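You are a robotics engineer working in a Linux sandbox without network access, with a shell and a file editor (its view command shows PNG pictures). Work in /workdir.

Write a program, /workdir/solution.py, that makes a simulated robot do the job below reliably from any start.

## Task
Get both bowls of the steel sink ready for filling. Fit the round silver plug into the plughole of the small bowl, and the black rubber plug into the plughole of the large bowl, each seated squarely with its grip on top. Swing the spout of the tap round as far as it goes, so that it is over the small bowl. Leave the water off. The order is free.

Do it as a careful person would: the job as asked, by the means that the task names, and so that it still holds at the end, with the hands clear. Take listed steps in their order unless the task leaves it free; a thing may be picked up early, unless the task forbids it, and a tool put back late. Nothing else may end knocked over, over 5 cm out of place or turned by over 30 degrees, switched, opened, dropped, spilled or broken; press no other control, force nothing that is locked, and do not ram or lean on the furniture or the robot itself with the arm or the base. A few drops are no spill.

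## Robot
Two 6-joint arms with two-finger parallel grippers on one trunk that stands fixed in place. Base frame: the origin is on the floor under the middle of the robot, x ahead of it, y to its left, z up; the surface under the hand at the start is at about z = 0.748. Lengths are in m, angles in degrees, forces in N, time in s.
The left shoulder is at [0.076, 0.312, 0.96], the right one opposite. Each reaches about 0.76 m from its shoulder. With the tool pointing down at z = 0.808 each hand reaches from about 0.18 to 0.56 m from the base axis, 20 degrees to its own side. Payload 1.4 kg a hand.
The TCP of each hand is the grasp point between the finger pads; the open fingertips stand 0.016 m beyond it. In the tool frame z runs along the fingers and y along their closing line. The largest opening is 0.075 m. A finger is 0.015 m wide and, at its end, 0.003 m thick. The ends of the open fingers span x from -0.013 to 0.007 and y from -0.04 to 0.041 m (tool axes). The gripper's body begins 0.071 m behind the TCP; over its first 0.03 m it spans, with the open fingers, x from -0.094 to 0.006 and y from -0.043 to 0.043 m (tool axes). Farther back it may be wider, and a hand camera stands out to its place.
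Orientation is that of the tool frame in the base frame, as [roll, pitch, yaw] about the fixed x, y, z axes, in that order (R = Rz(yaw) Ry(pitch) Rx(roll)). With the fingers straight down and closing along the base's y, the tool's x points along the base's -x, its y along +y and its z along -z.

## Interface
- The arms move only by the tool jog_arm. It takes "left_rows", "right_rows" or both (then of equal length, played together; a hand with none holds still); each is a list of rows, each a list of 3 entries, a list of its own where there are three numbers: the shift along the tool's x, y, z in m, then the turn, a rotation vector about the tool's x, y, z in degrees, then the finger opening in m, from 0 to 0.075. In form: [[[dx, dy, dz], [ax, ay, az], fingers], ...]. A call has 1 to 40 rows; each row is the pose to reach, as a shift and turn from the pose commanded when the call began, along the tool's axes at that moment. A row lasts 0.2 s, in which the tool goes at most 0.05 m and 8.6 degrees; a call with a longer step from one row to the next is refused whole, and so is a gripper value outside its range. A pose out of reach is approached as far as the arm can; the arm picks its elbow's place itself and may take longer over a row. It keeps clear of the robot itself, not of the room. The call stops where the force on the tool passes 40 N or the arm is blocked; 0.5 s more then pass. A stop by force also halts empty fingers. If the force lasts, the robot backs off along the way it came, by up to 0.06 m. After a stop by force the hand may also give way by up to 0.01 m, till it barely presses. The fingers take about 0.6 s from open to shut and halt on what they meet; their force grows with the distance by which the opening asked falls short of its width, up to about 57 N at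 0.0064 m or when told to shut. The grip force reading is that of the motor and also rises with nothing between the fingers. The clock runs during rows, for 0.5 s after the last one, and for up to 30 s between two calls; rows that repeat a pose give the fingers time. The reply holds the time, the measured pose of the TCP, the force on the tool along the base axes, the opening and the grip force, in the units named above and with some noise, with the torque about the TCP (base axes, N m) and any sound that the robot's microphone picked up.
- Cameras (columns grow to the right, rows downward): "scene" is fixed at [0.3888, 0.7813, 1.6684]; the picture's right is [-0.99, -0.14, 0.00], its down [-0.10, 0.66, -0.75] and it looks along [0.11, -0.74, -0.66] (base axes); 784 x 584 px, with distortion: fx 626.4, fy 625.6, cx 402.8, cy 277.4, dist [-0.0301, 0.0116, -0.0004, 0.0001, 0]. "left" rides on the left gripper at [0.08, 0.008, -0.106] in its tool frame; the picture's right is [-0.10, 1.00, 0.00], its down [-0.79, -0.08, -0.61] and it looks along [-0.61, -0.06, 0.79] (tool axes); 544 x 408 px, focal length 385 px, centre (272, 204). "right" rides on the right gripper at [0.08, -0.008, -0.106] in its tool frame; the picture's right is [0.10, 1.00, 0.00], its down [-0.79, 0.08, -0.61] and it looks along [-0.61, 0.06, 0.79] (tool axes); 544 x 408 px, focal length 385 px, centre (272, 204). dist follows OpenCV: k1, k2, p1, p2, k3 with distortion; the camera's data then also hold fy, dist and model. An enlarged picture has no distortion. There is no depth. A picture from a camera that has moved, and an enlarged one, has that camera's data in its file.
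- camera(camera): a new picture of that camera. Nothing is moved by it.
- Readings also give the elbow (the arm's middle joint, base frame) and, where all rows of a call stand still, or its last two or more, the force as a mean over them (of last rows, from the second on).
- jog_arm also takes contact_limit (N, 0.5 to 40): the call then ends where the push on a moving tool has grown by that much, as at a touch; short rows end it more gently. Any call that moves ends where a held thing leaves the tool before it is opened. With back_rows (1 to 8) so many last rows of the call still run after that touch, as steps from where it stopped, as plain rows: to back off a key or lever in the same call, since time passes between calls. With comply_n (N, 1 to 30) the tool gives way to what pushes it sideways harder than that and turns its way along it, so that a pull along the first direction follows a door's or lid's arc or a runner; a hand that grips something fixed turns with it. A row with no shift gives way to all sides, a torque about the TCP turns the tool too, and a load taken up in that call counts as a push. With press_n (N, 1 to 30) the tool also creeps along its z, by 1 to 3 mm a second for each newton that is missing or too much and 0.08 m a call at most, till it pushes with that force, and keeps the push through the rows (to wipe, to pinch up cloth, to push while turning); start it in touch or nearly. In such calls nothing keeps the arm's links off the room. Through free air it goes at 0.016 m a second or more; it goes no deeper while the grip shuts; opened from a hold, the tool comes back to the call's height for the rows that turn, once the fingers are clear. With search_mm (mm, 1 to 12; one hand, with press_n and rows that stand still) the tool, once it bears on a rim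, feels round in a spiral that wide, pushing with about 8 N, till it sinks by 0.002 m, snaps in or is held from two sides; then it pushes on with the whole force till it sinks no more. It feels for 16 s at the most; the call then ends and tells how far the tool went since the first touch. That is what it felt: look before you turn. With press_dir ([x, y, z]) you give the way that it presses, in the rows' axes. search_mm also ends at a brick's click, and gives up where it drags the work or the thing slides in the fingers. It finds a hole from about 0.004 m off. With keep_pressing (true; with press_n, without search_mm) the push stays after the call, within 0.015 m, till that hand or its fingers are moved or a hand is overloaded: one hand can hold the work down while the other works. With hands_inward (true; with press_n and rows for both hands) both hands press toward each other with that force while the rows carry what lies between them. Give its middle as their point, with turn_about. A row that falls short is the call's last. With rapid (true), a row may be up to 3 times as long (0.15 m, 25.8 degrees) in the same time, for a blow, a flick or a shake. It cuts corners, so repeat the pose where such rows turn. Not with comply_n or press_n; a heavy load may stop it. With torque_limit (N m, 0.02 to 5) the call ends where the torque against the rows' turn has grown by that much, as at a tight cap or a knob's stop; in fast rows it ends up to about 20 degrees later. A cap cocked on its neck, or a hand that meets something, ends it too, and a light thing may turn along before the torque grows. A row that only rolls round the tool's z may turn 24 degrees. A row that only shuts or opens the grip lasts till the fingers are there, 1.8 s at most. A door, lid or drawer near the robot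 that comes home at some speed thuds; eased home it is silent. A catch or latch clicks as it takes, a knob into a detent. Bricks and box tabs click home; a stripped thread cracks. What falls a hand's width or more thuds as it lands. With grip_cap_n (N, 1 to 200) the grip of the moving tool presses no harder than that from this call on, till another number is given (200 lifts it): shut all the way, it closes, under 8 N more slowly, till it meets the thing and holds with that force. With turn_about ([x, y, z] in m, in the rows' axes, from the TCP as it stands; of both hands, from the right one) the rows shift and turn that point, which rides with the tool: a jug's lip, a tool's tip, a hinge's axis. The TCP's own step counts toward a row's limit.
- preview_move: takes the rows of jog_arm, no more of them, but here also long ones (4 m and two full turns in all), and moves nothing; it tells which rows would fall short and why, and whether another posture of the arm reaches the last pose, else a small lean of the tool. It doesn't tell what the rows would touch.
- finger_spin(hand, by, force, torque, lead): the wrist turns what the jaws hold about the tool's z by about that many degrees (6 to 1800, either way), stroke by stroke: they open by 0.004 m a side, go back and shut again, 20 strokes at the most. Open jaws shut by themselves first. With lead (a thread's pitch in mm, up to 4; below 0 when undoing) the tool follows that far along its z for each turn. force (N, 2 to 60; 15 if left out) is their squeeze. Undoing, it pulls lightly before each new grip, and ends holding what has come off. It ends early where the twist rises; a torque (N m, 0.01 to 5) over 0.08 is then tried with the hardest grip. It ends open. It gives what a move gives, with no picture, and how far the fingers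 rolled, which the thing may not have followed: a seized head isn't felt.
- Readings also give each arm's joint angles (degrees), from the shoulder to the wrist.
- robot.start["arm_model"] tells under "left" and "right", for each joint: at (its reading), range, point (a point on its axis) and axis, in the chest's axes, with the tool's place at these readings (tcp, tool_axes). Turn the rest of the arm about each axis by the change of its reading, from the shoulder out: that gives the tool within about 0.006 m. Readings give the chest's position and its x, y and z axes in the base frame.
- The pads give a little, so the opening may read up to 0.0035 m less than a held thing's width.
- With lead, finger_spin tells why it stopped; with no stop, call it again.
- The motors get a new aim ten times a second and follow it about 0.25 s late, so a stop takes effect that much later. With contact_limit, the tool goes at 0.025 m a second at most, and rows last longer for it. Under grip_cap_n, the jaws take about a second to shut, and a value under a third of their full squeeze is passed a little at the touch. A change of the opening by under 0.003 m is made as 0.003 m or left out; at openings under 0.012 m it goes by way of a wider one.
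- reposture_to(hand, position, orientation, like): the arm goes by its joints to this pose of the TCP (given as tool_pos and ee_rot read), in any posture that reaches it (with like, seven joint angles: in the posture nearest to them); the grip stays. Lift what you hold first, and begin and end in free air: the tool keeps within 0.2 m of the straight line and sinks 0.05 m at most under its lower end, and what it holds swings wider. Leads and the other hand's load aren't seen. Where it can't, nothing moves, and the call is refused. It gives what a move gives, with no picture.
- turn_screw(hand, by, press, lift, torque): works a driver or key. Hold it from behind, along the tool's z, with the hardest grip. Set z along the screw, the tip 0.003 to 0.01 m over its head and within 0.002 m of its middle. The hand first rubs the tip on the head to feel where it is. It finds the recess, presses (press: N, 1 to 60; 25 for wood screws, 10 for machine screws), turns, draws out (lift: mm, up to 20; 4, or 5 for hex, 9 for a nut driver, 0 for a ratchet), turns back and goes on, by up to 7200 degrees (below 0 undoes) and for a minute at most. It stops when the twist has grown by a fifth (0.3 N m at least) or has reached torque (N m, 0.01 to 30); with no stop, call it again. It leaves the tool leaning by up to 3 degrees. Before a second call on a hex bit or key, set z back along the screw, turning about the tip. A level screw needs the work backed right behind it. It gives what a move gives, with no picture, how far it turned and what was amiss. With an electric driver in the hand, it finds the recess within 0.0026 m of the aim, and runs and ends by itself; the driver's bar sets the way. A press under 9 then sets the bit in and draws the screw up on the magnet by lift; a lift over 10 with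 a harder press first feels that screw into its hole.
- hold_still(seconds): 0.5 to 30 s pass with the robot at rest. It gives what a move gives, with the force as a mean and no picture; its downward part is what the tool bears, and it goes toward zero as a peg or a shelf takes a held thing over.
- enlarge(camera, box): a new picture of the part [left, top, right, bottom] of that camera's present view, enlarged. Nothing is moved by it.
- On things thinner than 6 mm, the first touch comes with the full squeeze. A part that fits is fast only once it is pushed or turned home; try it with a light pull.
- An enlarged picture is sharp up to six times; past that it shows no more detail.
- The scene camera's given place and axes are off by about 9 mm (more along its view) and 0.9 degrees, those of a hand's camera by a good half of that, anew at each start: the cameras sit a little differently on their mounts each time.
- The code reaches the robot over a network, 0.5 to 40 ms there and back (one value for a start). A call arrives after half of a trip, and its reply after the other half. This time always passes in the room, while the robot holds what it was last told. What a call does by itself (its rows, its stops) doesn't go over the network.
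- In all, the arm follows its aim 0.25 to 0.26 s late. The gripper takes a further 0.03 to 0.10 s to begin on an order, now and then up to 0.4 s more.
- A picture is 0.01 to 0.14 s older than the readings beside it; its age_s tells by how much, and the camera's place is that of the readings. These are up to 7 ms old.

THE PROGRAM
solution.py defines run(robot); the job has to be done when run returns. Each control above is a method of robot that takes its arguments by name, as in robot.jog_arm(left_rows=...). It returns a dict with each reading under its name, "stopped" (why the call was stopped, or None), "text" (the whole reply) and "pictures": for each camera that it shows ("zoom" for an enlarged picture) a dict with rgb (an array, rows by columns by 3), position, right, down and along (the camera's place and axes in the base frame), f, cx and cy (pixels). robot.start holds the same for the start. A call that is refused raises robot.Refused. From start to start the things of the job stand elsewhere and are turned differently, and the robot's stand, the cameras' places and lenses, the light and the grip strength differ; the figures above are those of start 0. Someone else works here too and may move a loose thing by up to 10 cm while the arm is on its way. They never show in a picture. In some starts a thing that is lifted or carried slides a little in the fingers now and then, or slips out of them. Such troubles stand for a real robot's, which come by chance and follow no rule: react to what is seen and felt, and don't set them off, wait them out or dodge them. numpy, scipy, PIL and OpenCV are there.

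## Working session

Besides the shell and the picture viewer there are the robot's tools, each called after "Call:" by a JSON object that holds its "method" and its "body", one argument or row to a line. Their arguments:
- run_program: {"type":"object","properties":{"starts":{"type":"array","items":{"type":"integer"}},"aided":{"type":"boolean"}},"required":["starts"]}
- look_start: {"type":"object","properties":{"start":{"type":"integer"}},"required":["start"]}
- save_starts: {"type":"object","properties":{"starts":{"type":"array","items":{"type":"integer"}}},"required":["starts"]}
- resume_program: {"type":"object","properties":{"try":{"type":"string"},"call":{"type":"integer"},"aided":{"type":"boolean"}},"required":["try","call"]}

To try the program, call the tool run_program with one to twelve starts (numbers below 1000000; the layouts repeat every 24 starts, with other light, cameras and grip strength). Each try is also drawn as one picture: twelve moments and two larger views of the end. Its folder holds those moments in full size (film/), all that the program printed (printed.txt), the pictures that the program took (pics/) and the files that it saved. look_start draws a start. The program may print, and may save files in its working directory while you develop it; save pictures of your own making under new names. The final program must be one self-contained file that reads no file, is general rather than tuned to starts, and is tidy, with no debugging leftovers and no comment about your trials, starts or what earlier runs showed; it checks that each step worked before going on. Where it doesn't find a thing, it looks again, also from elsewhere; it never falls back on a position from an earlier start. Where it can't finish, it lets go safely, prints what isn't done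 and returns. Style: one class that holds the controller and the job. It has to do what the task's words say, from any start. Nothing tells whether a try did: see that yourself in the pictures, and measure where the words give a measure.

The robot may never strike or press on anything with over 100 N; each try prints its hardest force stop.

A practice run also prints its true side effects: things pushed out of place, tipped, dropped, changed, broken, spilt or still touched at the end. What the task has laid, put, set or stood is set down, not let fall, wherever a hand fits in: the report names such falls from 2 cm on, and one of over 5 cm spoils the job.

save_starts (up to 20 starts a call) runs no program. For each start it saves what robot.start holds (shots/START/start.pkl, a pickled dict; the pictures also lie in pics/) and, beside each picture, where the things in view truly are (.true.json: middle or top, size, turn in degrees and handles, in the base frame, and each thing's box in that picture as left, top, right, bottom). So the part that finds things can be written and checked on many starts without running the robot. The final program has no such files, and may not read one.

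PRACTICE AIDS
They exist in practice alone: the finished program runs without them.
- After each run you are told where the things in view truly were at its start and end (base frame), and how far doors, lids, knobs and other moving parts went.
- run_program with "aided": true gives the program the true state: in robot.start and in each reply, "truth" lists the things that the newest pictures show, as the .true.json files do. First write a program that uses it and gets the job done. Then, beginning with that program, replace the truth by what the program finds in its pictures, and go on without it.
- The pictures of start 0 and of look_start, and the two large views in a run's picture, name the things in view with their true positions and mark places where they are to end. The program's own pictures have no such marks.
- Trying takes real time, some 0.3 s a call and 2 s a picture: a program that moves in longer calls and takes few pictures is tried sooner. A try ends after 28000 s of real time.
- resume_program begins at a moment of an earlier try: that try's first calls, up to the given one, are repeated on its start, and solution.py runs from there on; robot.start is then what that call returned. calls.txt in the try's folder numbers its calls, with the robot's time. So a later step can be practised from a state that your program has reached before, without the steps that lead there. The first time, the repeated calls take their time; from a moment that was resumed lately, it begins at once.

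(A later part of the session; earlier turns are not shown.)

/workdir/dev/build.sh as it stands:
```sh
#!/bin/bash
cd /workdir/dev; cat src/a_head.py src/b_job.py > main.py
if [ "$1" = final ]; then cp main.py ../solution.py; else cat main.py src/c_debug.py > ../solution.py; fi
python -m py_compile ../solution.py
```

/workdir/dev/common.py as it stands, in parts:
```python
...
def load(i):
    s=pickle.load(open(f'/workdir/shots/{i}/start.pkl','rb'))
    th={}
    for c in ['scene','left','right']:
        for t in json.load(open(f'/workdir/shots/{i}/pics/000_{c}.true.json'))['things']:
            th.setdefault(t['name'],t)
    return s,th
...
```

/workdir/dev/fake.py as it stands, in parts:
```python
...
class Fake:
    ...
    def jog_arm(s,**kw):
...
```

Call:
{"method": "run_program", "body": {
  "starts": [4,41,42,43,44,45,46,47,48,49,50,51]
}}

```text
start 4: the program ran to its end; ended at 261 s after 157 calls; force stops 0; side effects: none; picture: runs/022_start4/film.png
truly, at the start (base frame, m): plug middle [0.53, 0.426, 0.919], turned 135.0 degrees; small bowl plughole top [0.605, 0.15, 0.748], turned -90.0 degrees; large bowl plug middle [0.682, -0.301, 0.776], turned -63.0 degrees; large bowl plughole top [0.635, -0.255, 0.748], turned -90.0 degrees; tap spout middle [0.714, -0.093, 1.017], turned to 50.0 degrees (shut 0.0, open 115.0)
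truly, at the end (base frame, m): plug middle [0.604, 0.152, 0.761], turned 89.0 degrees; small bowl plughole top [0.605, 0.15, 0.748], turned -90.0 degrees; large bowl plug middle [0.635, -0.253, 0.776], turned -43.0 degrees; large bowl plughole top [0.635, -0.255, 0.748], turned -90.0 degrees; tap spout middle [0.735, 0.056, 1.017], turned to 115.0 degrees (shut 0.0, open 115.0); dish liquid bottle middle [0.33, -0.605, 0.852], turned -100.0 degrees
truly, parts that move: tap spout turns from 0 (shut) to 115 (open) degrees: 50 at the start, 50 to 115 on the way, 115 at the end; mixer tap lever turns from 0 (shut) to 28 (open) degrees: -0 at the start, -0 to -0 on the way, -0 at the end
Done.
END [(np.True_, '[-3.1,2.8,-0.0]'), (np.True_, '[-0.9,10.5,-6.8]')] True 140.0 pics 32 t 261.0

start 41: the program ran to its end; ended at 248 s after 160 calls; force stops 0; side effects: none; picture: runs/022_start41/film.png
truly, at the start (base frame, m): plug middle [0.502, 0.316, 0.919], turned 12.0 degrees; small bowl plughole top [0.555, 0.0, 0.748], turned -90.0 degrees; large bowl plug middle [0.637, -0.363, 0.776], turned 2.0 degrees; large bowl plughole top [0.585, -0.405, 0.748], turned -90.0 degrees; tap spout middle [0.664, -0.243, 1.017], turned to 50.0 degrees (shut 0.0, open 115.0); dish liquid bottle middle [0.28, -0.755, 0.852], turned -100.0 degrees
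truly, at the end (base frame, m): plug middle [0.555, 0.002, 0.761], turned -26.0 degrees; small bowl plughole top [0.555, 0.0, 0.748], turned -90.0 degrees; large bowl plug middle [0.585, -0.405, 0.776], turned -14.0 degrees; large bowl plughole top [0.585, -0.405, 0.748], turned -90.0 degrees; tap spout middle [0.685, -0.094, 1.017], turned to 115.0 degrees (shut 0.0, open 115.0)
truly, parts that move: tap spout turns from 0 (shut) to 115 (open) degrees: 50 at the start, 50 to 115 on the way, 115 at the end; mixer tap lever turns from 0 (shut) to 28 (open) degrees: -0 at the start, -0 to -0 on the way, -0 at the end
Done.
END [(np.True_, '[-3.8,7.6,3.2]'), (np.True_, '[0.5,3.2,0.7]')] True 139.0 pics 32 t 248.0

start 42: the program ran to its end; ended at 237 s after 151 calls; force stops 0; side effects: none; picture: runs/022_start42/film.png
truly, at the start (base frame, m): plug middle [0.501, 0.371, 0.919], turned 117.0 degrees; small bowl plughole top [0.555, 0.1, 0.748], turned -90.0 degrees; large bowl plug middle [0.575, -0.269, 0.776], turned 169.0 degrees; large bowl plughole top [0.585, -0.305, 0.748], turned -90.0 degrees; tap spout middle [0.664, -0.143, 1.017], turned to 50.0 degrees (shut 0.0, open 115.0); pot scraper middle [0.683, -0.184, 0.815], turned -90.0 degrees; mixer tap lever middle [0.787, -0.094, 1.009], turned to -0.0 degrees (shut 0.0, open 28.0); dish liquid bottle middle [0.28, -0.655, 0.852], turned -100.0 degrees
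truly, at the end (base frame, m): plug middle [0.553, 0.101, 0.761], turned 75.0 degrees; small bowl plughole top [0.555, 0.1, 0.748], turned -90.0 degrees; large bowl plug middle [0.586, -0.304, 0.776], turned 164.0 degrees; large bowl plughole top [0.585, -0.305, 0.748], turned -90.0 degrees; tap spout middle [0.685, 0.006, 1.017], turned to 115.0 degrees (shut 0.0, open 115.0); garden spray trigger middle [0.065, -0.657, 1.018], turned to -0.0 degrees (shut 0.0, open 20.0); dish liquid bottle middle [0.28, -0.655, 0.852], turned -100.0 degrees; garden spray bottle middle [0.096, -0.666, 0.918], turned -105.0 degrees; lemon cleaner bottle middle [0.243, -0.796, 0.893], turned -10.0 degrees
truly, parts that move: tap spout turns from 0 (shut) to 115 (open) degrees: 50 at the start, 50 to 115 on the way, 115 at the end; mixer tap lever turns from 0 (shut) to 28 (open) degrees: -0 at the start, -0 to -0 on the way, -0 at the end; garden spray trigger turns from 0 (shut) to 20 (open) degrees: -0 at the start, -0 to -0 on the way, -0 at the end
Done.
END [(np.True_, '[-7.5,-0.7,-2.5]'), (np.True_, '[0.6,8.6,-7.1]')] True 139.0 pics 30 t 237.1

start 43: the program ran to its end; ended at 286 s after 184 calls; force stops 0; side effects: none; picture: runs/022_start43/film.png
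truly, at the start (base frame, m): plug middle [0.531, 0.299, 0.919], turned 24.0 degrees; small bowl plughole top [0.555, 0.1, 0.748], turned -90.0 degrees; large bowl plug middle [0.698, -0.295, 0.776], turned -148.0 degrees; large bowl plughole top [0.585, -0.305, 0.748], turned -90.0 degrees; tap spout middle [0.664, -0.143, 1.017], turned to 50.0 degrees (shut 0.0, open 115.0); pot scraper middle [0.683, -0.184, 0.815], turned -90.0 degrees; mixer tap lever middle [0.787, -0.094, 1.009], turned to -0.0 degrees (shut 0.0, open 28.0)
truly, at the end (base frame, m): plug middle [0.558, 0.099, 0.761], turned -3.0 degrees; small bowl plughole top [0.555, 0.1, 0.748], turned -90.0 degrees; large bowl plug middle [0.585, -0.306, 0.776], turned -174.0 degrees; large bowl plughole top [0.585, -0.305, 0.748], turned -90.0 degrees; tap spout middle [0.685, 0.006, 1.017], turned to 115.0 degrees (shut 0.0, open 115.0); dish liquid bottle middle [0.28, -0.655, 0.852], turned -100.0 degrees; garden spray bottle middle [0.096, -0.666, 0.918], turned -105.0 degrees
truly, parts that move: tap spout turns from 0 (shut) to 115 (open) degrees: 50 at the start, 50 to 115 on the way, 115 at the end; mixer tap lever turns from 0 (shut) to 28 (open) degrees: -0 at the start, -0 to -0 on the way, -0 at the end
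Done.
END [(np.True_, '[-4.1,0.5,1.3]'), (np.True_, '[6.1,6.7,-1.7]')] True 140.0 pics 36 t 285.8

start 44: the program ran to its end; ended at 269 s after 167 calls; force stops 0; side effects: none; picture: runs/022_start44/film.png
truly, at the start (base frame, m): plug middle [0.473, 0.385, 0.919], turned -61.0 degrees; small bowl plughole top [0.555, 0.1, 0.748], turned -90.0 degrees; large bowl plug middle [0.699, -0.369, 0.776], turned -28.0 degrees; large bowl plughole top [0.585, -0.305, 0.748], turned -90.0 degrees; tap spout middle [0.664, -0.143, 1.017], turned to 50.0 degrees (shut 0.0, open 115.0); pot scraper middle [0.683, -0.184, 0.815], turned -90.0 degrees; mixer tap lever middle [0.787, -0.094, 1.009], turned to -0.0 degrees (shut 0.0, open 28.0); dish liquid bottle middle [0.28, -0.655, 0.852], turned -100.0 degrees
truly, at the end (base frame, m): plug middle [0.556, 0.1, 0.761], turned -100.0 degrees; small bowl plughole top [0.555, 0.1, 0.748], turned -90.0 degrees; large bowl plug middle [0.585, -0.305, 0.776], turned 9.0 degrees; large bowl plughole top [0.585, -0.305, 0.748], turned -90.0 degrees; tap spout middle [0.685, 0.006, 1.017], turned to 115.0 degrees (shut 0.0, open 115.0); garden spray trigger middle [0.065, -0.657, 1.018], turned to -0.0 degrees (shut 0.0, open 20.0); dish liquid bottle middle [0.28, -0.655, 0.852], turned -100.0 degrees; garden spray bottle middle [0.096, -0.666, 0.918], turned -105.0 degrees; lemon cleaner bottle middle [0.243, -0.796, 0.893], turned -10.0 degrees
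truly, parts that move: tap spout turns from 0 (shut) to 115 (open) degrees: 50 at the start, 50 to 115 on the way, 115 at the end; mixer tap lever turns from 0 (shut) to 28 (open) degrees: -0 at the start, -0 to -0 on the way, -0 at the end; garden spray trigger turns from 0 (shut) to 20 (open) degrees: -0 at the start, -0 to -0 on the way, -0 at the end
Done.
END [(np.True_, '[-5.4,3.4,2.8]'), (np.True_, '[0.2,-0.8,1.4]')] True 139.0 pics 34 t 268.8

start 45: the program ran to its end; ended at 339 s after 231 calls; force stops 0; side effects: none; picture: runs/022_start45/film.png
truly, at the start (base frame, m): plug middle [0.558, 0.295, 0.919], turned 174.0 degrees; small bowl plughole top [0.555, 0.1, 0.748], turned -90.0 degrees; large bowl plug middle [0.57, -0.272, 0.776], turned -100.0 degrees; large bowl plughole top [0.585, -0.305, 0.748], turned -90.0 degrees; tap spout middle [0.664, -0.143, 1.017], turned to 50.0 degrees (shut 0.0, open 115.0); pot scraper middle [0.683, -0.184, 0.815], turned -90.0 degrees; mixer tap lever middle [0.787, -0.094, 1.009], turned to -0.0 degrees (shut 0.0, open 28.0); dish liquid bottle middle [0.28, -0.655, 0.852], turned -100.0 degrees
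truly, at the end (base frame, m): plug middle [0.555, 0.1, 0.761], turned 134.0 degrees; small bowl plughole top [0.555, 0.1, 0.748], turned -90.0 degrees; large bowl plug middle [0.587, -0.306, 0.776], turned -105.0 degrees; large bowl plughole top [0.585, -0.305, 0.748], turned -90.0 degrees; tap spout middle [0.685, 0.006, 1.017], turned to 115.0 degrees (shut 0.0, open 115.0); garden spray trigger middle [0.065, -0.657, 1.018], turned to -0.0 degrees (shut 0.0, open 20.0); dish liquid bottle middle [0.28, -0.655, 0.852], turned -100.0 degrees; garden spray bottle middle [0.096, -0.666, 0.918], turned -105.0 degrees; lemon cleaner bottle middle [0.243, -0.796, 0.893], turned -10.0 degrees
truly, parts that move: tap spout turns from 0 (shut) to 115 (open) degrees: 50 at the start, 50 to 115 on the way, 115 at the end; mixer tap lever turns from 0 (shut) to 28 (open) degrees: -0 at the start, -0 to -0 on the way, -0 at the end; garden spray trigger turns from 0 (shut) to 20 (open) degrees: -0 at the start, -0 to -0 on the way, -0 at the end
Done.
END [(np.True_, '[-7.8,-0.7,-3.1]'), (np.True_, '[5.3,0.6,-7.4]')] True 139.0 pics 52 t 338.8

start 46: the program ran to its end; ended at 266 s after 153 calls; force stops 0; side effects: none; picture: runs/022_start46/film.png
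truly, at the start (base frame, m): plug middle [0.51, 0.467, 0.919], turned 37.0 degrees; small bowl plughole top [0.605, 0.1, 0.748], turned -90.0 degrees; large bowl plug middle [0.669, -0.328, 0.776], turned -112.0 degrees; large bowl plughole top [0.635, -0.305, 0.748], turned -90.0 degrees; tap spout middle [0.714, -0.143, 1.017], turned to 50.0 degrees (shut 0.0, open 115.0); dish liquid bottle middle [0.33, -0.655, 0.852], turned -100.0 degrees; garden spray bottle middle [0.146, -0.666, 0.918], turned -105.0 degrees; garden spray trigger middle [0.115, -0.657, 1.018], turned to -0.0 degrees (shut 0.0, open 20.0); pot scraper middle [0.733, -0.184, 0.815], turned -90.0 degrees
truly, at the end (base frame, m): plug middle [0.604, 0.101, 0.761], turned -35.0 degrees; small bowl plughole top [0.605, 0.1, 0.748], turned -90.0 degrees; large bowl plug middle [0.633, -0.306, 0.776], turned -86.0 degrees; large bowl plughole top [0.635, -0.305, 0.748], turned -90.0 degrees; tap spout middle [0.735, 0.006, 1.017], turned to 115.0 degrees (shut 0.0, open 115.0); garden spray bottle middle [0.146, -0.666, 0.918], turned -105.0 degrees; dish liquid bottle middle [0.33, -0.655, 0.852], turned -100.0 degrees; lemon cleaner bottle middle [0.293, -0.796, 0.893], turned -10.0 degrees
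truly, parts that move: tap spout turns from 0 (shut) to 115 (open) degrees: 50 at the start, 50 to 115 on the way, 115 at the end; garden spray trigger turns from 0 (shut) to 20 (open) degrees: -0 at the start, -0 to -0 on the way, -0 at the end; mixer tap lever turns from 0 (shut) to 28 (open) degrees: -0 at the start, -0 to -0 on the way, -0 at the end
Done.
END [(np.True_, '[-3.7,2.0,-0.7]'), (np.True_, '[-6.2,-7.7,-8.6]')] True 140.0 pics 30 t 265.6

start 47: the program ran to its end; ended at 232 s after 145 calls; force stops 0; side effects: none; picture: runs/022_start47/film.png
truly, at the start (base frame, m): plug middle [0.575, 0.284, 0.919], turned -134.0 degrees; small bowl plughole top [0.555, 0.05, 0.748], turned -90.0 degrees; large bowl plug middle [0.625, -0.38, 0.776], turned 134.0 degrees; large bowl plughole top [0.585, -0.355, 0.748], turned -90.0 degrees; tap spout middle [0.664, -0.193, 1.017], turned to 50.0 degrees (shut 0.0, open 115.0); pot scraper middle [0.683, -0.234, 0.815], turned -90.0 degrees; mixer tap lever middle [0.787, -0.144, 1.009], turned to -0.0 degrees (shut 0.0, open 28.0)
truly, at the end (base frame, m): plug middle [0.554, 0.051, 0.761], turned -177.0 degrees; small bowl plughole top [0.555, 0.05, 0.748], turned -90.0 degrees; large bowl plug middle [0.585, -0.356, 0.776], turned 131.0 degrees; large bowl plughole top [0.585, -0.355, 0.748], turned -90.0 degrees; tap spout middle [0.685, -0.044, 1.017], turned to 115.0 degrees (shut 0.0, open 115.0); garden spray trigger middle [0.065, -0.707, 1.018], turned to -0.0 degrees (shut 0.0, open 20.0); dish liquid bottle middle [0.28, -0.705, 0.852], turned -100.0 degrees; garden spray bottle middle [0.096, -0.716, 0.918], turned -105.0 degrees
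truly, parts that move: tap spout turns from 0 (shut) to 115 (open) degrees: 50 at the start, 50 to 115 on the way, 115 at the end; mixer tap lever turns from 0 (shut) to 28 (open) degrees: -0 at the start, -0 to -0 on the way, -0 at the end; garden spray trigger turns from 0 (shut) to 20 (open) degrees: -0 at the start, -0 to -0 on the way, -0 at the end
Done.
END [(np.True_, '[-3.6,5.8,2.8]'), (np.True_, '[3.3,-0.7,-5.6]')] True 138.0 pics 30 t 231.8

start 48: the program ran to its end; ended at 265 s after 162 calls; force stops 0; side effects: none; picture: runs/022_start48/film.png
truly, at the start (base frame, m): plug middle [0.491, 0.348, 0.919], turned -136.0 degrees; small bowl plughole top [0.555, 0.1, 0.748], turned -90.0 degrees; large bowl plug middle [0.712, -0.34, 0.776], turned -140.0 degrees; large bowl plughole top [0.585, -0.305, 0.748], turned -90.0 degrees; tap spout middle [0.664, -0.143, 1.017], turned to 50.0 degrees (shut 0.0, open 115.0); pot scraper middle [0.683, -0.184, 0.815], turned -90.0 degrees; mixer tap lever middle [0.787, -0.094, 1.009], turned to -0.0 degrees (shut 0.0, open 28.0); dish liquid bottle middle [0.28, -0.655, 0.852], turned -100.0 degrees
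truly, at the end (base frame, m): plug middle [0.555, 0.101, 0.761], turned -176.0 degrees; small bowl plughole top [0.555, 0.1, 0.748], turned -90.0 degrees; large bowl plug middle [0.583, -0.303, 0.776], turned -108.0 degrees; large bowl plughole top [0.585, -0.305, 0.748], turned -90.0 degrees; tap spout middle [0.685, 0.006, 1.017], turned to 115.0 degrees (shut 0.0, open 115.0); dish liquid bottle middle [0.28, -0.655, 0.852], turned -100.0 degrees; garden spray bottle middle [0.096, -0.666, 0.918], turned -105.0 degrees; lemon cleaner bottle middle [0.243, -0.796, 0.893], turned -10.0 degrees
truly, parts that move: tap spout turns from 0 (shut) to 115 (open) degrees: 50 at the start, 50 to 115 on the way, 115 at the end; mixer tap lever turns from 0 (shut) to 28 (open) degrees: -0 at the start, -0 to -0 on the way, -0 at the end
Done.
END [(np.True_, '[-2.2,1.4,-1.8]'), (np.True_, '[-6.7,2.5,4.4]')] True 140.0 pics 31 t 265.2

start 49: the program ran to its end; ended at 245 s after 152 calls; force stops 0; side effects: none; picture: runs/022_start49/film.png
truly, at the start (base frame, m): plug middle [0.401, 0.302, 0.919], turned 82.0 degrees; small bowl plughole top [0.555, 0.1, 0.748], turned -90.0 degrees; large bowl plug middle [0.693, -0.358, 0.776], turned 67.0 degrees; large bowl plughole top [0.585, -0.305, 0.748], turned -90.0 degrees; tap spout middle [0.664, -0.143, 1.017], turned to 50.0 degrees (shut 0.0, open 115.0); pot scraper middle [0.683, -0.184, 0.815], turned -90.0 degrees; mixer tap lever middle [0.787, -0.094, 1.009], turned to -0.0 degrees (shut 0.0, open 28.0); dish liquid bottle middle [0.28, -0.655, 0.852], turned -100.0 degrees
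truly, at the end (base frame, m): plug middle [0.555, 0.101, 0.761], turned 44.0 degrees; small bowl plughole top [0.555, 0.1, 0.748], turned -90.0 degrees; large bowl plug middle [0.584, -0.306, 0.776], turned 102.0 degrees; large bowl plughole top [0.585, -0.305, 0.748], turned -90.0 degrees; tap spout middle [0.685, 0.006, 1.017], turned to 115.0 degrees (shut 0.0, open 115.0); dish liquid bottle middle [0.28, -0.655, 0.852], turned -100.0 degrees; garden spray bottle middle [0.096, -0.666, 0.918], turned -105.0 degrees; lemon cleaner bottle middle [0.243, -0.796, 0.893], turned -10.0 degrees
truly, parts that move: tap spout turns from 0 (shut) to 115 (open) degrees: 50 at the start, 50 to 115 on the way, 115 at the end; mixer tap lever turns from 0 (shut) to 28 (open) degrees: -0 at the start, -0 to -0 on the way, -0 at the end; garden spray trigger turns from 0 (shut) to 20 (open) degrees: -0 at the start, -0 to -0 on the way, -0 at the end; lemon cleaner trigger turns from 0 (shut) to 20 (open) degrees: -0 at the start, -0 to -0 on the way, -0 at the end
Done.
END [(np.True_, '[-2.7,4.8,2.8]'), (np.True_, '[2.4,-2.8,-4.8]')] True 140.0 pics 32 t 244.7

start 50: the program ran to its end; ended at 218 s after 132 calls; force stops 0; side effects: none; picture: runs/022_start50/film.png
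truly, at the start (base frame, m): plug middle [0.609, 0.388, 0.919], turned 31.0 degrees; small bowl plughole top [0.555, 0.1, 0.748], turned -90.0 degrees; large bowl plug middle [0.586, -0.281, 0.776], turned -110.0 degrees; large bowl plughole top [0.585, -0.305, 0.748], turned -90.0 degrees; tap spout middle [0.664, -0.143, 1.017], turned to 50.0 degrees (shut 0.0, open 115.0); pot scraper middle [0.683, -0.184, 0.815], turned -90.0 degrees; mixer tap lever middle [0.787, -0.094, 1.009], turned to -0.0 degrees (shut 0.0, open 28.0)
truly, at the end (base frame, m): plug middle [0.557, 0.101, 0.761], turned -20.0 degrees; small bowl plughole top [0.555, 0.1, 0.748], turned -90.0 degrees; large bowl plug middle [0.588, -0.304, 0.776], turned -112.0 degrees; large bowl plughole top [0.585, -0.305, 0.748], turned -90.0 degrees; tap spout middle [0.685, 0.006, 1.017], turned to 115.0 degrees (shut 0.0, open 115.0)
truly, parts that move: tap spout turns from 0 (shut) to 115 (open) degrees: 50 at the start, 50 to 115 on the way, 115 at the end; mixer tap lever turns from 0 (shut) to 28 (open) degrees: -0 at the start, -0 to -0 on the way, -0 at the end
Done.
END [(np.True_, '[0.8,2.4,-1.3]'), (np.True_, '[6.1,2.0,-11.9]')] True 140.0 pics 27 t 218.1

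start 51: the program ran to its end; ended at 307 s after 202 calls; force stops 0; side effects: none; picture: runs/022_start51/film.png
truly, at the start (base frame, m): plug middle [0.503, 0.434, 0.919], turned -42.0 degrees; small bowl plughole top [0.605, 0.1, 0.748], turned -90.0 degrees; large bowl plug middle [0.707, -0.275, 0.776], turned -160.0 degrees; large bowl plughole top [0.635, -0.305, 0.748], turned -90.0 degrees; tap spout middle [0.714, -0.143, 1.017], turned to 50.0 degrees (shut 0.0, open 115.0); dish liquid bottle middle [0.33, -0.655, 0.852], turned -100.0 degrees; garden spray bottle middle [0.146, -0.666, 0.918], turned -105.0 degrees; garden spray trigger middle [0.115, -0.657, 1.018], turned to -0.0 degrees (shut 0.0, open 20.0); pot scraper middle [0.733, -0.184, 0.815], turned -90.0 degrees
truly, at the end (base frame, m): plug middle [0.605, 0.1, 0.761], turned -97.0 degrees; small bowl plughole top [0.605, 0.1, 0.748], turned -90.0 degrees; large bowl plug middle [0.634, -0.306, 0.776], turned 173.0 degrees; large bowl plughole top [0.635, -0.305, 0.748], turned -90.0 degrees; tap spout middle [0.735, 0.006, 1.017], turned to 115.0 degrees (shut 0.0, open 115.0); garden spray bottle middle [0.146, -0.666, 0.918], turned -105.0 degrees; dish liquid bottle middle [0.33, -0.655, 0.852], turned -100.0 degrees; lemon cleaner bottle middle [0.293, -0.796, 0.893], turned -10.0 degrees
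truly, parts that move: tap spout turns from 0 (shut) to 115 (open) degrees: 50 at the start, 50 to 115 on the way, 115 at the end; garden spray trigger turns from 0 (shut) to 20 (open) degrees: -0 at the start, -0 to -0 on the way, -0 at the end; mixer tap lever turns from 0 (shut) to 28 (open) degrees: -0 at the start, -0 to -0 on the way, -0 at the end
Done.
END [(np.True_, '[-3.0,4.9,-2.5]'), (np.True_, '[2.0,1.7,-6.1]')] True 139.0 pics 42 t 307.3
```

```bash
cd /workdir/runs; for s in 44 49; do grep -A9 "^press_down" 022_start$s/debug.txt | grep "jog\|press_down" | cut -c1-150 | tail -18; done; ls; cat ../shots/44/pics/000_scene.true.json 2>/dev/null | head -0; python - <<'E'
import json
for t in json.load(open('/workdir/shots/140/pics/000_scene.true.json'))['things'][:6]: print(t)
E
```

```text
press_down left [-34.5,406.8,27.2][-27.5,13.6,-0.6]
      jog l t76.5 n3 [-36.4,407.0,27.5][-27.6,13.1,-0.5] lead [-0.1,0.9,0.5,-0.9,0.1,0.0] F [6.5, -1.5, 2.3] w 0.019 51.9   
      jog l t77.6 n3 [-35.7,407.9,27.1][-27.5,13.3,-0.6] lead [0.1,1.3,0.6,-1.2,-0.3,0.0] F [9.2, -2.8, 5.0] w 0.019 52.3   
      jog l t78.8 n3 [-36.5,406.4,26.0][-27.6,13.1,-0.6] lead [-0.0,1.7,1.3,-2.1,-0.4,-0.1] F [-4.6, 1.8, 4.8] w 0.019 51.5   
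      jog l t79.9 n3 [-35.6,407.7,25.7][-27.4,13.2,-0.6] lead [0.1,2.0,1.6,-2.5,-0.4,0.2] F [2.7, -0.9, 8.1] w 0.019 51.7   
      jog l t81.4 n5 [-35.4,408.0,27.0][-27.4,13.4,-0.5] lead [-0.0,0.4,-0.5,0.3,-0.1,-0.0] F [1.5, -0.5, 1.4] w 0.019 52.2   
press_down left [-34.1,405.9,27.3][-27.5,12.6,0.1]
      jog l t89.6 n3 [-35.1,407.3,26.1][-27.3,11.9,0.1] lead [0.1,0.4,1.5,-1.4,-0.4,-0.1] F [6.2, -2.5, 4.0] w 0.019 52.5   
      jog l t90.8 n3 [-35.3,406.5,26.8][-27.6,12.6,0.0] lead [-0.2,-0.1,-0.1,-0.5,-0.2,0.0] F [6.4, -2.6, 0.7] w 0.019 51.9   
      jog l t91.9 n3 [-35.1,406.2,25.5][-27.6,12.5,0.1] lead [-0.2,1.6,-0.4,-1.3,0.3,-0.2] F [-8.4, 2.5, 2.6] w 0.019 52.0   
      jog l t93.0 n3 [-34.9,406.5,24.4][-27.5,12.2,0.1] lead [-0.0,1.7,1.7,-2.6,0.2,-0.2] F [-11.6, 5.2, 7.1] w 0.019 51.9   
      jog l t94.5 n5 [-34.3,406.1,26.1][-27.5,12.3,0.0] lead [-0.0,-0.0,0.4,-0.3,0.1,-0.0] F [-6.8, 3.2, -0.5] w 0.019 51.9   
press_down right [-6.7,-3.9,44.6][29.8,44.3,0.7]
      jog r t227.5 n3 [-8.5,-4.8,42.1][29.5,44.1,0.9] lead [-0.0,0.8,-0.0,-0.1,-0.1,-0.3] F [-4.7, 1.2, 1.5] w 0.0141 51.7   
      jog r t228.7 n3 [-4.6,-2.9,41.0][29.9,44.3,0.8] lead [0.1,0.5,0.5,-0.8,0.1,-0.3] F [-5.0, -0.1, 1.9] w 0.0141 51.9   
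      jog r t229.8 n3 [-4.5,-5.4,40.5][29.7,44.7,0.7] lead [0.1,1.0,1.0,-0.9,-0.6,-0.2] F [-0.1, 0.7, 3.3] w 0.0141 51.8   
      jog r t230.9 n3 [-4.1,-2.9,39.9][30.0,45.1,0.6] lead [0.2,1.7,0.8,-0.7,-0.8,-0.1] F [-5.5, 0.2, 6.6] w 0.0141 52.2   
      jog r t232.4 n5 [-3.5,-3.5,40.7][29.9,45.3,0.6] lead [0.1,0.1,-0.0,0.2,-0.1,-0.1] F [-0.2, 0.0, 1.2] w 0.0141 52.3   
press_down left [-36.6,409.0,26.6][-31.7,17.6,0.3]
      jog l t79.2 n3 [-37.8,407.6,25.0][-31.5,17.6,0.2] lead [0.0,0.9,-0.0,0.1,-0.3,0.6] F [-0.6, 1.5, 3.3] w 0.0192 56.9   
      jog l t80.3 n3 [-35.8,409.4,24.7][-31.6,17.6,0.3] lead [0.1,0.8,0.1,-0.8,-0.3,0.3] F [-3.3, 1.1, 1.8] w 0.0192 56.9   
      jog l t81.5 n3 [-36.4,408.1,24.2][-31.8,17.8,0.3] lead [-0.1,1.4,0.6,-1.0,-0.3,0.2] F [4.8, -1.4, 4.7] w 0.0192 57.0   
      jog l t82.6 n3 [-35.9,409.4,23.6][-31.5,17.8,0.3] lead [0.1,2.1,1.0,-1.5,-0.2,0.3] F [-7.7, 2.5, 7.4] w 0.0192 57.1   
      jog l t84.1 n5 [-35.4,409.4,25.0][-31.5,18.0,0.3] lead [-0.0,0.2,-0.1,0.1,0.0,-0.0] F [4.1, -1.2, 1.8] w 0.0192 57.6   
press_down left [-36.2,408.2,26.3][-31.7,17.9,0.2]
      jog l t93.3 n3 [-37.5,407.6,25.3][-31.8,17.8,0.1] lead [-0.1,1.0,0.2,-0.2,-0.3,-0.2] F [-2.6, 1.7, 2.4] w 0.0192 56.9   
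      jog l t94.4 n3 [-36.5,409.1,25.4][-31.6,17.6,0.1] lead [0.1,1.1,0.2,-1.3,-0.1,0.1] F [0.3, -0.5, 3.4] w 0.0192 57.0   
      jog l t95.5 n3 [-37.2,407.8,24.9][-31.8,17.8,0.1] lead [-0.1,1.8,0.6,-1.5,-0.2,0.2] F [0.6, 0.7, 5.4] w 0.0192 56.8   
      jog l t96.6 n3 [-36.4,409.2,24.4][-31.6,17.8,0.2] lead [0.1,2.2,1.1,-2.0,0.0,0.1] F [1.0, -0.3, 7.3] w 0.0192 57.1   
      jog l t98.1 n5 [-36.4,409.4,25.9][-31.5,17.8,0.2] lead [-0.0,0.2,0.1,-0.2,-0.0,0.1] F [-2.6, 1.9, -0.2] w 0.0192 57.1   
press_down right [-5.1,-2.7,43.7][29.7,43.0,-0.0]
      jog r t203.7 n3 [-5.5,-3.9,40.5][29.5,42.6,0.0] lead [-0.1,0.4,0.7,-0.6,0.0,-0.2] F [-1.1, -0.2, 2.8] w 0.0137 57.1   
      jog r t204.8 n3 [-5.5,-1.5,40.5][29.7,42.8,0.1] lead [0.0,0.5,0.8,-0.9,0.3,-0.1] F [0.5, -0.5, 2.4] w 0.0137 56.5   
      jog r t205.9 n3 [-4.5,-2.8,39.8][29.6,43.4,0.0] lead [-0.0,1.4,0.5,-0.6,0.0,-0.3] F [-1.0, -0.9, 3.5] w 0.0137 57.3   
      jog r t207.1 n3 [-4.3,-1.4,39.4][29.9,43.6,-0.0] lead [0.1,2.3,0.4,-0.8,-0.6,-0.3] F [-4.3, -0.6, 7.7] w 0.0137 56.9   
      jog r t208.6 n5 [-3.3,-1.0,40.2][29.9,43.7,-0.0] lead [-0.0,-0.0,0.2,-0.1,-0.0,-0.1] F [2.3, -0.7, -0.6] w 0.0134 56.7   
003_start0
004_start0
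005_start0
006_start0
006_start15
006_start22
007_start0
008_start0
009_start0
010_start0
011_start1
011_start2
011_start3
011_start4
012_start10
012_start11
012_start4
012_start5
012_start6
012_start7
012_start8
012_start9
013_start11
013_start12
013_start13
013_start14
013_start16
013_start17
014_start13
014_start15
014_start18
014_start19
014_start20
014_start21
014_start22
014_start23
015_start13
015_start14
015_start20
015_start21
015_start22
016_start24
016_start25
016_start26
016_start27
016_start28
016_start29
016_start30
016_start31
016_start32
016_start33
016_start34
016_start35
021_start141
021_start161
021_start176
021_start24
021_start25
021_start26
021_start31
021_start36
021_start37
021_start38
021_start39
021_start40
022_start4
022_start41
022_start42
022_start43
022_start44
022_start45
022_start46
022_start47
022_start48
022_start49
022_start50
022_start51
{'name': 'plug', 'centre': [0.473, 0.385, 0.919], 'size': [0.068, 0.068, 0.027], 'yaw': -61.0, 'tilt': 0, 'foot_top_z': [0.906, 0.933], 'handles': [[0.473, 0.385, 0.928]], 'box': [404, 471, 457, 519]}
{'name': 'small bowl plughole', 'top': [0.555, 0.1, 0.748], 'size': [0.024, 0.024], 'yaw': -90.0}
{'name': 'large bowl plug', 'centre': [0.699, -0.369, 0.776], 'size': [0.071, 0.071, 0.056], 'yaw': -28.0, 'tilt': 0, 'foot_top_z': [0.748, 0.804], 'box': [294, 234, 324, 264]}
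{'name': 'large bowl plughole', 'top': [0.585, -0.305, 0.748], 'size': [0.024, 0.024], 'yaw': -90.0}
{'name': 'tap spout', 'centre': [0.664, -0.143, 1.017], 'handles': [[0.678, -0.136, 1.013]], 'moves': 'turns', 'axis': [0.0, 0.0, -1.0], 'pivot': [0.792, -0.085, 0.903], 'now': 50.0, 'shut_open': [0.0, 115.0], 'box': [222, 170, 352, 279]}
{'name': 'pot scraper', 'centre': [0.683, -0.184, 0.815], 'size': [0.04, 0.148, 0.137], 'yaw': -90.0, 'tilt': 3, 'foot_top_z': [0.742, 0.888], 'box': [265, 257, 275, 269]}
```

View /workdir/runs/022_start45/film.png

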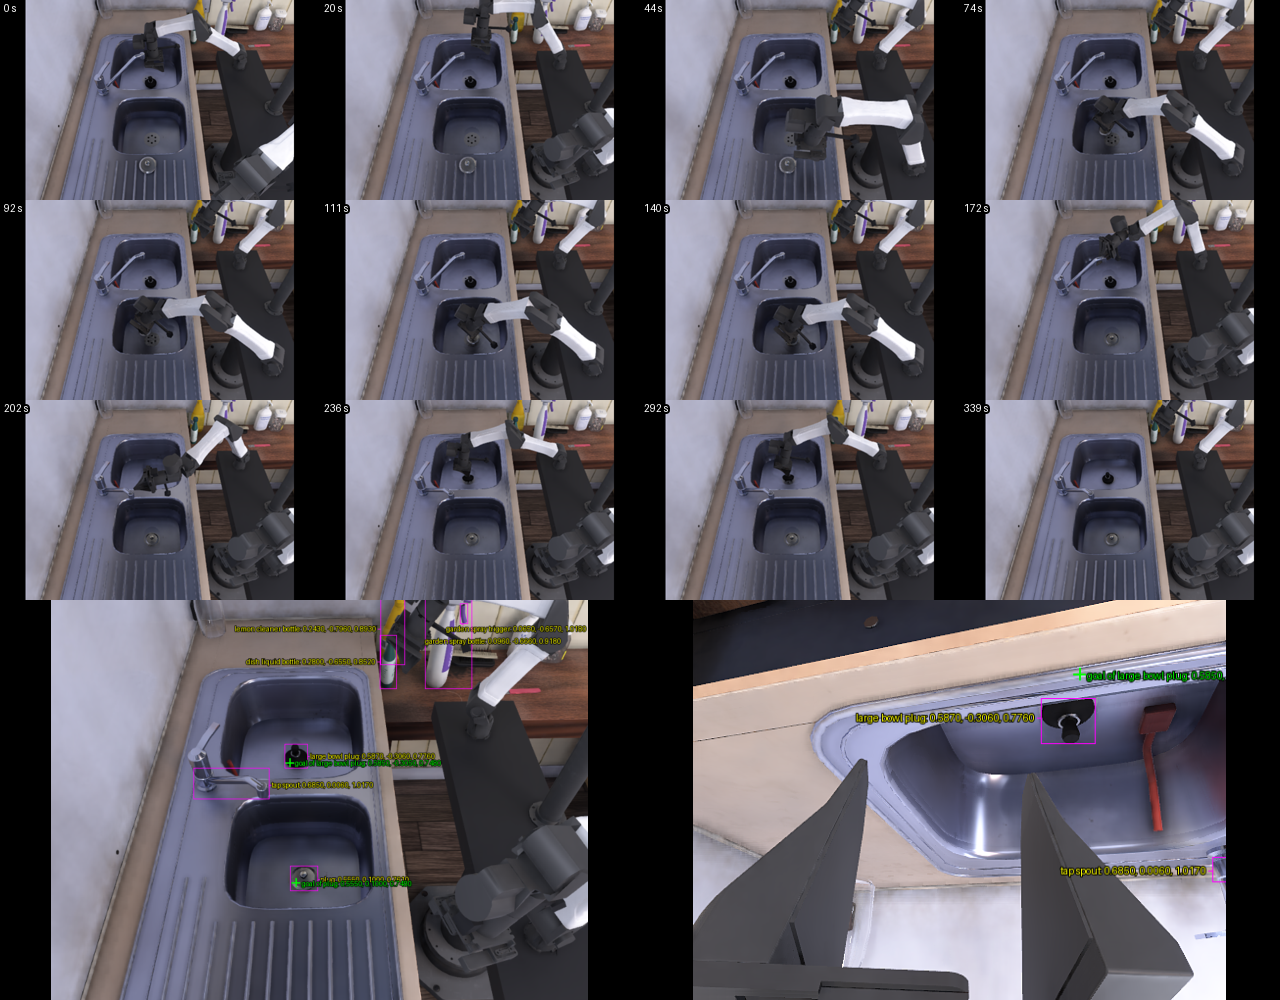

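```bash
cd /workdir/runs; for d in 004_start0 005_start0 006_start0 007_start0; do echo == $d; grep -c . $d/calls.txt; grep -i -c "press_n" $d/solution.py; tail -c 700 $d/printed.txt; done; grep -n "" 022_start44/calls.txt | sed -n 52,75p | cut -c1-140; grep -n "^let_go" -A2 022_start44/debug.txt | cut -c1-100
```

```text
== 004_start0
37
0
cmd [0.3 0.7 7.2] rot [-0.1 -0.5  0.3] F [0.5, 0.0, 1.7] w 0.0749 0.1 None []
 right t 21.7 p [ 0.5732 -0.3037  0.8314] p-cmd [0.9 1.2 6.2] rot [-0.1 -0.5  0.3] F [0.6, -0.3, 1.7] w 0.0749 0.1 None []
 right t 23.0 p [ 0.5755 -0.3039  0.8317] p-cmd [0.9 1.  5.1] rot [-0.1 -0.7  0. ] F [3.6, -0.1, -0.3] w 0.0749 0.0 None []
 right t 25.1 p [ 0.6265 -0.3342  0.8733] p-cmd [-0.8  0.6 -7.6] rot [-0.   1.1  0. ] F [3.3, 0.6, -1.2] w 0.0749 0.0 None []
 right t 26.6 p [ 0.6624 -0.3363  0.8489] p-cmd [-0.2  0.7  3.4] rot [-0.1  0.  -0. ] F [3.3, 0.3, -0.1] w 0.0749 0.0 None []
 right t 27.6 p [ 0.6853 -0.3382  0.8291] p-cmd [1.5 0.1 4.8] rot [-0.1 -0.5  0. ] F [-7.4, 0.7, 0.9] w 0.0749 0.1 None []
== 005_start0
52
0
0.   3.6] rot [ 0.1 -0.5 -0.1] F [-6.7, -1.1, 0.1] w 0.0749 0.1 None []
 right t 28.0 p [ 0.5552 -0.305   0.8082] p-cmd [-2.  -0.1 -8.8] rot [ 0.1  1.  -0.2] F [7.3, -0.3, -0.6] w 0.0749 0.0 None []
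 right t 29.0 p [ 0.5596 -0.3054  0.8008] p-cmd [ 2.4 -0.5  3.8] rot [ 0.1 -0.7 -0.2] F [2.2, 0.2, 1.3] w 0.0749 0.0 None []
 right t 30.0 p [ 0.5503 -0.3053  0.8031] p-cmd [ -6.9  -0.4 -13.9] rot [ 0.1  1.6 -0.2] F [-0.4, -0.2, -3.0] w 0.0749 0.0 None []
 right t 31.8 p [ 0.643  -0.3373  0.801 ] p-cmd [1.  2.7 5. ] rot [-0.  -0.3  0.2] F [-0.9, 0.4, 0.5] w 0.0749 0.1 None []
 right t 33.2 p [ 0.6749 -0.34    0.8054] p-cmd [2.9 0.  9.4] rot [-0.2 -0.7  0.1] F [0.6, 0.0, 1.6] w 0.0749 0.1 None []
== 006_start0
55
0
. 1. 1. 1.] [ 1.16 -0.44  0.42  1.    1.29  1.33] [0.8, 0.6, 1.2] 
[0. 0. 0. 0. 0. 0.] [ 0.16 -0.49  0.59 -0.3   0.29  0.24] [2.4, 1.2, 0.6] 
[-1. -0. -0. -1. -1. -1.] [-0.79 -0.42  0.52 -0.82 -0.81 -0.8 ] [-1.6, 0.9, -0.9] 
[-2. -0. -0. -2. -2. -2.] [-1.98 -0.39  0.47 -1.95 -1.44 -1.85] [-1.9, 0.8, -0.5] 
[-1. -0. -0. -1. -1. -1.] [-1.27 -0.34  0.34 -1.44 -1.12 -1.13] [1.6, -0.2, 0.0] 
[0. 0. 0. 0. 0. 0.] [-0.17 -0.45  0.54 -0.89 -0.22 -0.15] [0.9, -0.8, 0.2] 
[3. 0. 0. 3. 3. 3.] [ 3.01 -0.42  0.45  2.23  2.82  2.77] [2.4, -0.3, 0.8] 
[-2. -0. -0. -2. -2. -2.] [-2.06 -0.37  0.68 -2.38 -1.49 -1.74] [2.7, 0.3, 2.4] 
[0. 0. 0. 0. 0. 0.] [-0.27 -0.36  0.59 -0.74 -0.03 -0.33] [-0.9, 0.4, -0.2] 
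== 007_start0
511
1
END [(np.False_, '[1.3,-6.0,-2.0]'), (np.True_, '[2.2,1.7,-1.6]')] True 136.0 pics 124 t 647.9
52:52 84.6 s jog_arm
53:53 85.7 s jog_arm
54:54 86.7 s hold_still
55:55 86.7 s camera
56:56 88.5 s jog_arm
57:57 89.6 s jog_arm
58:58 90.8 s jog_arm
59:59 91.9 s jog_arm
60:60 93.0 s jog_arm
61:61 94.5 s jog_arm
62:62 95.5 s hold_still
63:63 95.5 s camera
64:64 97.7 s jog_arm
65:65 99.0 s jog_arm
66:66 100.5 s jog_arm
67:67 101.5 s hold_still
68:68 101.5 s camera
69:69 103.9 s jog_arm
70:70 111.4 s jog_arm
71:71 111.4 s enlarge
72:72 114.5 s jog_arm
73:73 121.9 s jog_arm
74:74 123.0 s jog_arm
75:75 124.1 s jog_arm
120:let_go silver plug
121-      jog l t97.7 n4 [-33.9,406.8,25.4][-27.4,12.3,0.0] lead [-0.0,-0.1,0.6,-0.4,0.1,0.1] F [1.2
122-  rise left 0.008
--
247:let_go black plug
248-      jog r t235.4 n4 [-5.1,-4.1,44.8][29.9,45.3,0.6] lead [0.1,0.1,0.0,0.1,-0.1,-0.0] F [-0.4, 
249-  rise right 0.008
```

```bash
cd /workdir/runs; grep -n -B6 -A6 "press_n" 007_start0/solution.py | head -50; grep -n -i "press\|seat" 007_start0/debug.txt | head -10; grep -h "jog" 007_start0/debug.txt 008_start0/debug.txt | awk -F'F \\[' '{split($2,a,"]"); split(a[1],b,", "); if (b[3]>12) print $0}' | cut -c1-220 | head; grep -n "232.4 s\|94.5 s" 022_start44/calls.txt
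```

```text
528-    def set_fingers(self, arm, opening):
529-        arm.opening = opening
530-        self.jog(arm, [[[0, 0, 0], [0, 0, 0], opening]] * 4)
531-
532-    def press_down(self, arm, force):
533-        down = -UP @ self.tool(arm)[1]
534:        self.jog(arm, [[[0, 0, 0], [0, 0, 0], arm.opening]] * 14, press_n=force, press_dir=down.tolist())
535-        arm.aim = self.joints(arm)
536-
537-    def travel(self, arm, goal):
538-        self.glide(arm, between(self.route(arm, self.pose(arm), goal), 0.018))
539-        if np.linalg.norm(self.pose(arm)[:3] - goal[:3]) > 0.025:
540-            raise RuntimeError(f"the {arm.side} hand does not get to its place")
60:press_down left 12
76:press_down left 12
126:press_down left 12
178:press_down left 12
194:press_down left 12
209:press_down left 12
270:press_down left 12
286:press_down left 12
355:press_down right 12
372:press_down right 12
      jog l t67.7 n14 [-29.1,403.7,26.5][-31.9,23.8,0.5] lead [-0.1,-0.2,-0.7,0.9,0.0,0.2] F [-2.5, 1.7, 12.3] w 0.019 56.9   ht_mean force: [0.8, 0.32, -0.54]; right_wrist_torque: [-0.04, -0.05, -0.03]; right_grip_width
      jog r t478.1 n14 [4.1,0.2,46.2][-0.7,22.0,0.1] lead [0.1,-0.9,-3.6,5.5,-0.2,-0.2] F [0.3, -0.2, 12.1] w 0.0137 57.2   n force: [2.51, -0.26, 6.55]; right_wrist_torque: [0.01, -0.07, 0.07]; right_grip_width: 0.0137;
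61:61 94.5 s jog_arm
149:149 232.4 s jog_arm
```

```bash
cd /workdir; cat > solution.py <<'E'
import numpy as np
from scipy.spatial.transform import Rotation
def run(robot):
    s = robot.start
    side = "left" if s["left_grip_width"] < 0.03 and s["left_tool_pos"][2] < 0.85 else "right"
    for f in (10, 20, 30, 30, 3):
        R = Rotation.from_euler("xyz", s[side + "_ee_rot"], degrees=True).as_matrix()
        s = robot.jog_arm(**{side + "_rows": [[[0, 0, 0], [0, 0, 0], 0.0]] * 14}, press_n=f, press_dir=(-R[2]).tolist())
        print(side, f, s[side + "_tool_pos"], s[side + "_ft_force"], s["stopped"], [l for l in s["text"].splitlines() if "sound" in l or "click" in l or "hear" in l])
    robot.jog_arm(**{side + "_rows": [[[0, 0, 0], [0, 0, 0], 0.04]] * 5})
E
```

```text
(no output)
```

Call:
{"method": "resume_program", "body": {
  "try": "022_start44",
  "call": 61
}}

```text
start 44: the program ran to its end; ended at 113 s after 6 calls; force stops 0; side effects: trough drain plug is still touched; mixer spout was not taken as far as it goes; picture: runs/023_start44/film.png
truly, at the start (base frame, m): plug middle [0.473, 0.385, 0.919], turned -61.0 degrees; small bowl plughole top [0.555, 0.1, 0.748], turned -90.0 degrees; large bowl plug middle [0.699, -0.369, 0.776], turned -28.0 degrees; large bowl plughole top [0.585, -0.305, 0.748], turned -90.0 degrees; tap spout middle [0.664, -0.143, 1.017], turned to 50.0 degrees (shut 0.0, open 115.0); pot scraper middle [0.683, -0.184, 0.815], turned -90.0 degrees; mixer tap lever middle [0.787, -0.094, 1.009], turned to -0.0 degrees (shut 0.0, open 28.0); dish liquid bottle middle [0.28, -0.655, 0.852], turned -100.0 degrees
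truly, at the end (base frame, m): plug middle [0.563, 0.102, 0.761], turned -102.0 degrees; small bowl plughole top [0.555, 0.1, 0.748], turned -90.0 degrees; large bowl plug middle [0.699, -0.369, 0.776], turned -28.0 degrees; large bowl plughole top [0.585, -0.305, 0.748], turned -90.0 degrees; tap spout middle [0.664, -0.143, 1.017], turned to 50.0 degrees (shut 0.0, open 115.0); pot scraper middle [0.683, -0.184, 0.815], turned -90.0 degrees; garden spray trigger middle [0.065, -0.657, 1.018], turned to -0.0 degrees (shut 0.0, open 20.0); dish liquid bottle middle [0.28, -0.655, 0.852], turned -100.0 degrees; garden spray bottle middle [0.096, -0.666, 0.918], turned -105.0 degrees; mixer tap lever middle [0.787, -0.094, 1.009], turned to -0.0 degrees (shut 0.0, open 28.0); lemon cleaner bottle middle [0.243, -0.796, 0.893], turned -10.0 degrees
truly, parts that move: tap spout turns from 0 (shut) to 115 (open) degrees: 50 at the start, 50 to 50 on the way, 50 at the end; mixer tap lever turns from 0 (shut) to 28 (open) degrees: -0 at the start, -0 to -0 on the way, -0 at the end; garden spray trigger turns from 0 (shut) to 20 (open) degrees: -0 at the start, -0 to -0 on the way, -0 at the end
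left 10 [0.5542, 0.0941, 0.7744] [1.7, -0.7, 9.2] None []
left 20 [0.5551, 0.0933, 0.7719] [-8.5, 3.5, 18.5] None []
left 30 [0.5583, 0.0926, 0.769] [-5.9, 2.5, 28.1] None []
left 30 [0.5599, 0.0913, 0.7687] [-8.1, 3.3, 30.9] None []
left 3 [0.5602, 0.0913, 0.7735] [-0.9, 1.5, 8.7] None []
```

Call:
{"method": "resume_program", "body": {
  "try": "022_start44",
  "call": 149
}}

```text
start 44: the program ran to its end; ended at 249 s after 6 calls; force stops 0; side effects: none; picture: runs/024_start44/film.png
truly, at the start (base frame, m): plug middle [0.473, 0.385, 0.919], turned -61.0 degrees; small bowl plughole top [0.555, 0.1, 0.748], turned -90.0 degrees; large bowl plug middle [0.699, -0.369, 0.776], turned -28.0 degrees; large bowl plughole top [0.585, -0.305, 0.748], turned -90.0 degrees; tap spout middle [0.664, -0.143, 1.017], turned to 50.0 degrees (shut 0.0, open 115.0); pot scraper middle [0.683, -0.184, 0.815], turned -90.0 degrees; mixer tap lever middle [0.787, -0.094, 1.009], turned to -0.0 degrees (shut 0.0, open 28.0); dish liquid bottle middle [0.28, -0.655, 0.852], turned -100.0 degrees
truly, at the end (base frame, m): plug middle [0.556, 0.1, 0.761], turned -100.0 degrees; small bowl plughole top [0.555, 0.1, 0.748], turned -90.0 degrees; large bowl plug middle [0.66, -0.306, 0.776], turned 15.0 degrees; large bowl plughole top [0.585, -0.305, 0.748], turned -90.0 degrees; tap spout middle [0.685, 0.006, 1.017], turned to 115.0 degrees (shut 0.0, open 115.0); pot scraper middle [0.683, -0.184, 0.815], turned -90.0 degrees; mixer tap lever middle [0.787, -0.094, 1.009], turned to -0.0 degrees (shut 0.0, open 28.0)
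truly, parts that move: tap spout turns from 0 (shut) to 115 (open) degrees: 50 at the start, 50 to 115 on the way, 115 at the end; mixer tap lever turns from 0 (shut) to 28 (open) degrees: -0 at the start, -0 to -0 on the way, -0 at the end; garden spray trigger turns from 0 (shut) to 20 (open) degrees: -0 at the start, -0 to -0 on the way, -0 at the end
right 10 [0.5923, -0.3051, 0.7849] [-7.1, -1.1, 10.0] None []
right 20 [0.6246, -0.3051, 0.7799] [-9.6, -0.2, 14.9] None []
right 30 [0.6554, -0.3065, 0.7714] [-13.5, 1.1, 28.0] None []
right 30 [0.6602, -0.3065, 0.7797] [-0.6, -0.4, 3.5] stopped in row 6 (right hand): the arm was blocked (hand on something outside); the commanded pose is now the measured one []
right 3 [0.6612, -0.3072, 0.7793] [-6.1, 1.1, 6.8] None []
```

```bash
cd /workdir/dev; ./build.sh final; grep -n "#" ../solution.py | cut -c1-150; grep -n "print\|open(\|pickle\|truth" ../solution.py; wc -l ../solution.py; sed -n '/def survey/,$p' ../solution.py
```

```text
17:# The sink. A bowl is (middle, half size at the rim, corner radius); its plughole is in the middle.
29:# Rods are (end, end, radius). The fixed ones cover the tap, its lever and the scraper that leans in the
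30:# large bowl. The spout's are given from the tap's foot, with the spout along x.
42:# A plug is a stack of turned parts, each (is dark, [(radius, height), ...]).
51:# Where to point the hand's camera in a search of each plug's side of the sink.
56:# The hand, in tool axes. A finger's y counts outward from its pad; balls are (x, y, z, radius).
57:# BITE is where a plug's knob lies between the pads.
69:# The arm. LAG is how far friction keeps each joint behind its command, in degrees.
76:# Planning. Tightness is 0 with ROOM to spare and 1 at a touch or at the end of the arm's reach.
516:    # Readings
546:    # Motion
616:    # Planning
778:    # Sight
944:    # The job
1107:            print(f"{name}: {trouble}")
1143:        print("Not done: " + "; ".join(self.undone()) if self.undone() else "Done.")
1147 ../solution.py
    def survey(self):
        """Takes the hands out of the sink, finds the plugs, and ties each arm's readings to its plughole."""
        self.withdraw()
        for plug in self.plugs:
            self.attempt(plug.name, self.sight_plug_from_afar, plug)
        for plug in self.plugs[::-1]:
            self.attempt(plug.name, self.take_bearings, plug)
            self.withdraw()

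    def put_down(self, plug):
        """Stands a held plug on the nearest level place or, failing that, lowers it where it is; then lets go."""
        spots = level_places(plug.arm.sign, 0.02, 0.05)
        nearest = spots[np.linalg.norm((spots - self.held(plug.arm)[0])[:, :2], axis=1).argmin()]
        if not self.attempt(plug.name, self.stand_on, plug, nearest) and plug.arm.load:
            self.press_down(plug.arm, self.pose(plug.arm))
        if plug.arm.load:
            self.let_go(plug)

    def withdraw(self):
        """Takes both hands away from the sink; a plug still held is first set down."""
        for plug in self.plugs:
            if plug.arm.load:
                self.attempt(plug.name, self.put_down, plug)
            if not self.attempt(f"{plug.arm.side} arm", self.park, plug.arm):
                self.attempt(f"{plug.arm.side} arm", self.rise, plug.arm, 0.04)
                self.attempt(f"{plug.arm.side} arm", self.park, plug.arm)

    def attempt(self, name, step, *arguments):
        """Runs a step and tells whether it went through."""
        try:
            step(*arguments)
        except (RuntimeError, self.robot.Refused) as trouble:
            print(f"{name}: {trouble}")
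            return False
        return True

    def undone(self):
        return [f"the {plug.name} is not in its plughole" for plug in self.plugs if not plug.seated] \
            + ["the spout is not at its stop over the small bowl"] * (not self.swung)

    def work_on_plug(self, plug):
        for _ in range(6):
            if not plug.seated:
                self.attempt(plug.name, self.fit_plug, plug)
        self.withdraw()

    def work(self):
        """Does what is still undone, each bowl while the spout is over the other, and looks at it all once more."""
        self.work_on_plug(self.plugs[0])
        for _ in range(4):
            if not self.swung and not self.attempt("spout", self.push_spout):
                self.withdraw()
        self.work_on_plug(self.plugs[1])
        for plug in self.plugs:
            if plug.seated:
                self.attempt(plug.name, self.check_plug, plug)
                self.withdraw()
        if self.swung:
            self.attempt("spout", self.check_spout)

    def run(self):
        for arm in self.arms:
            self.calibrate_hand(arm)
        if self.attempt("sink", self.locate_sink) and self.attempt("spout", self.locate_spout):
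            self.survey()
            for _ in range(3):
                if self.undone():
                    self.work()
        print("Not done: " + "; ".join(self.undone()) if self.undone() else "Done.")


def run(robot):
    SinkJob(robot).run()
```

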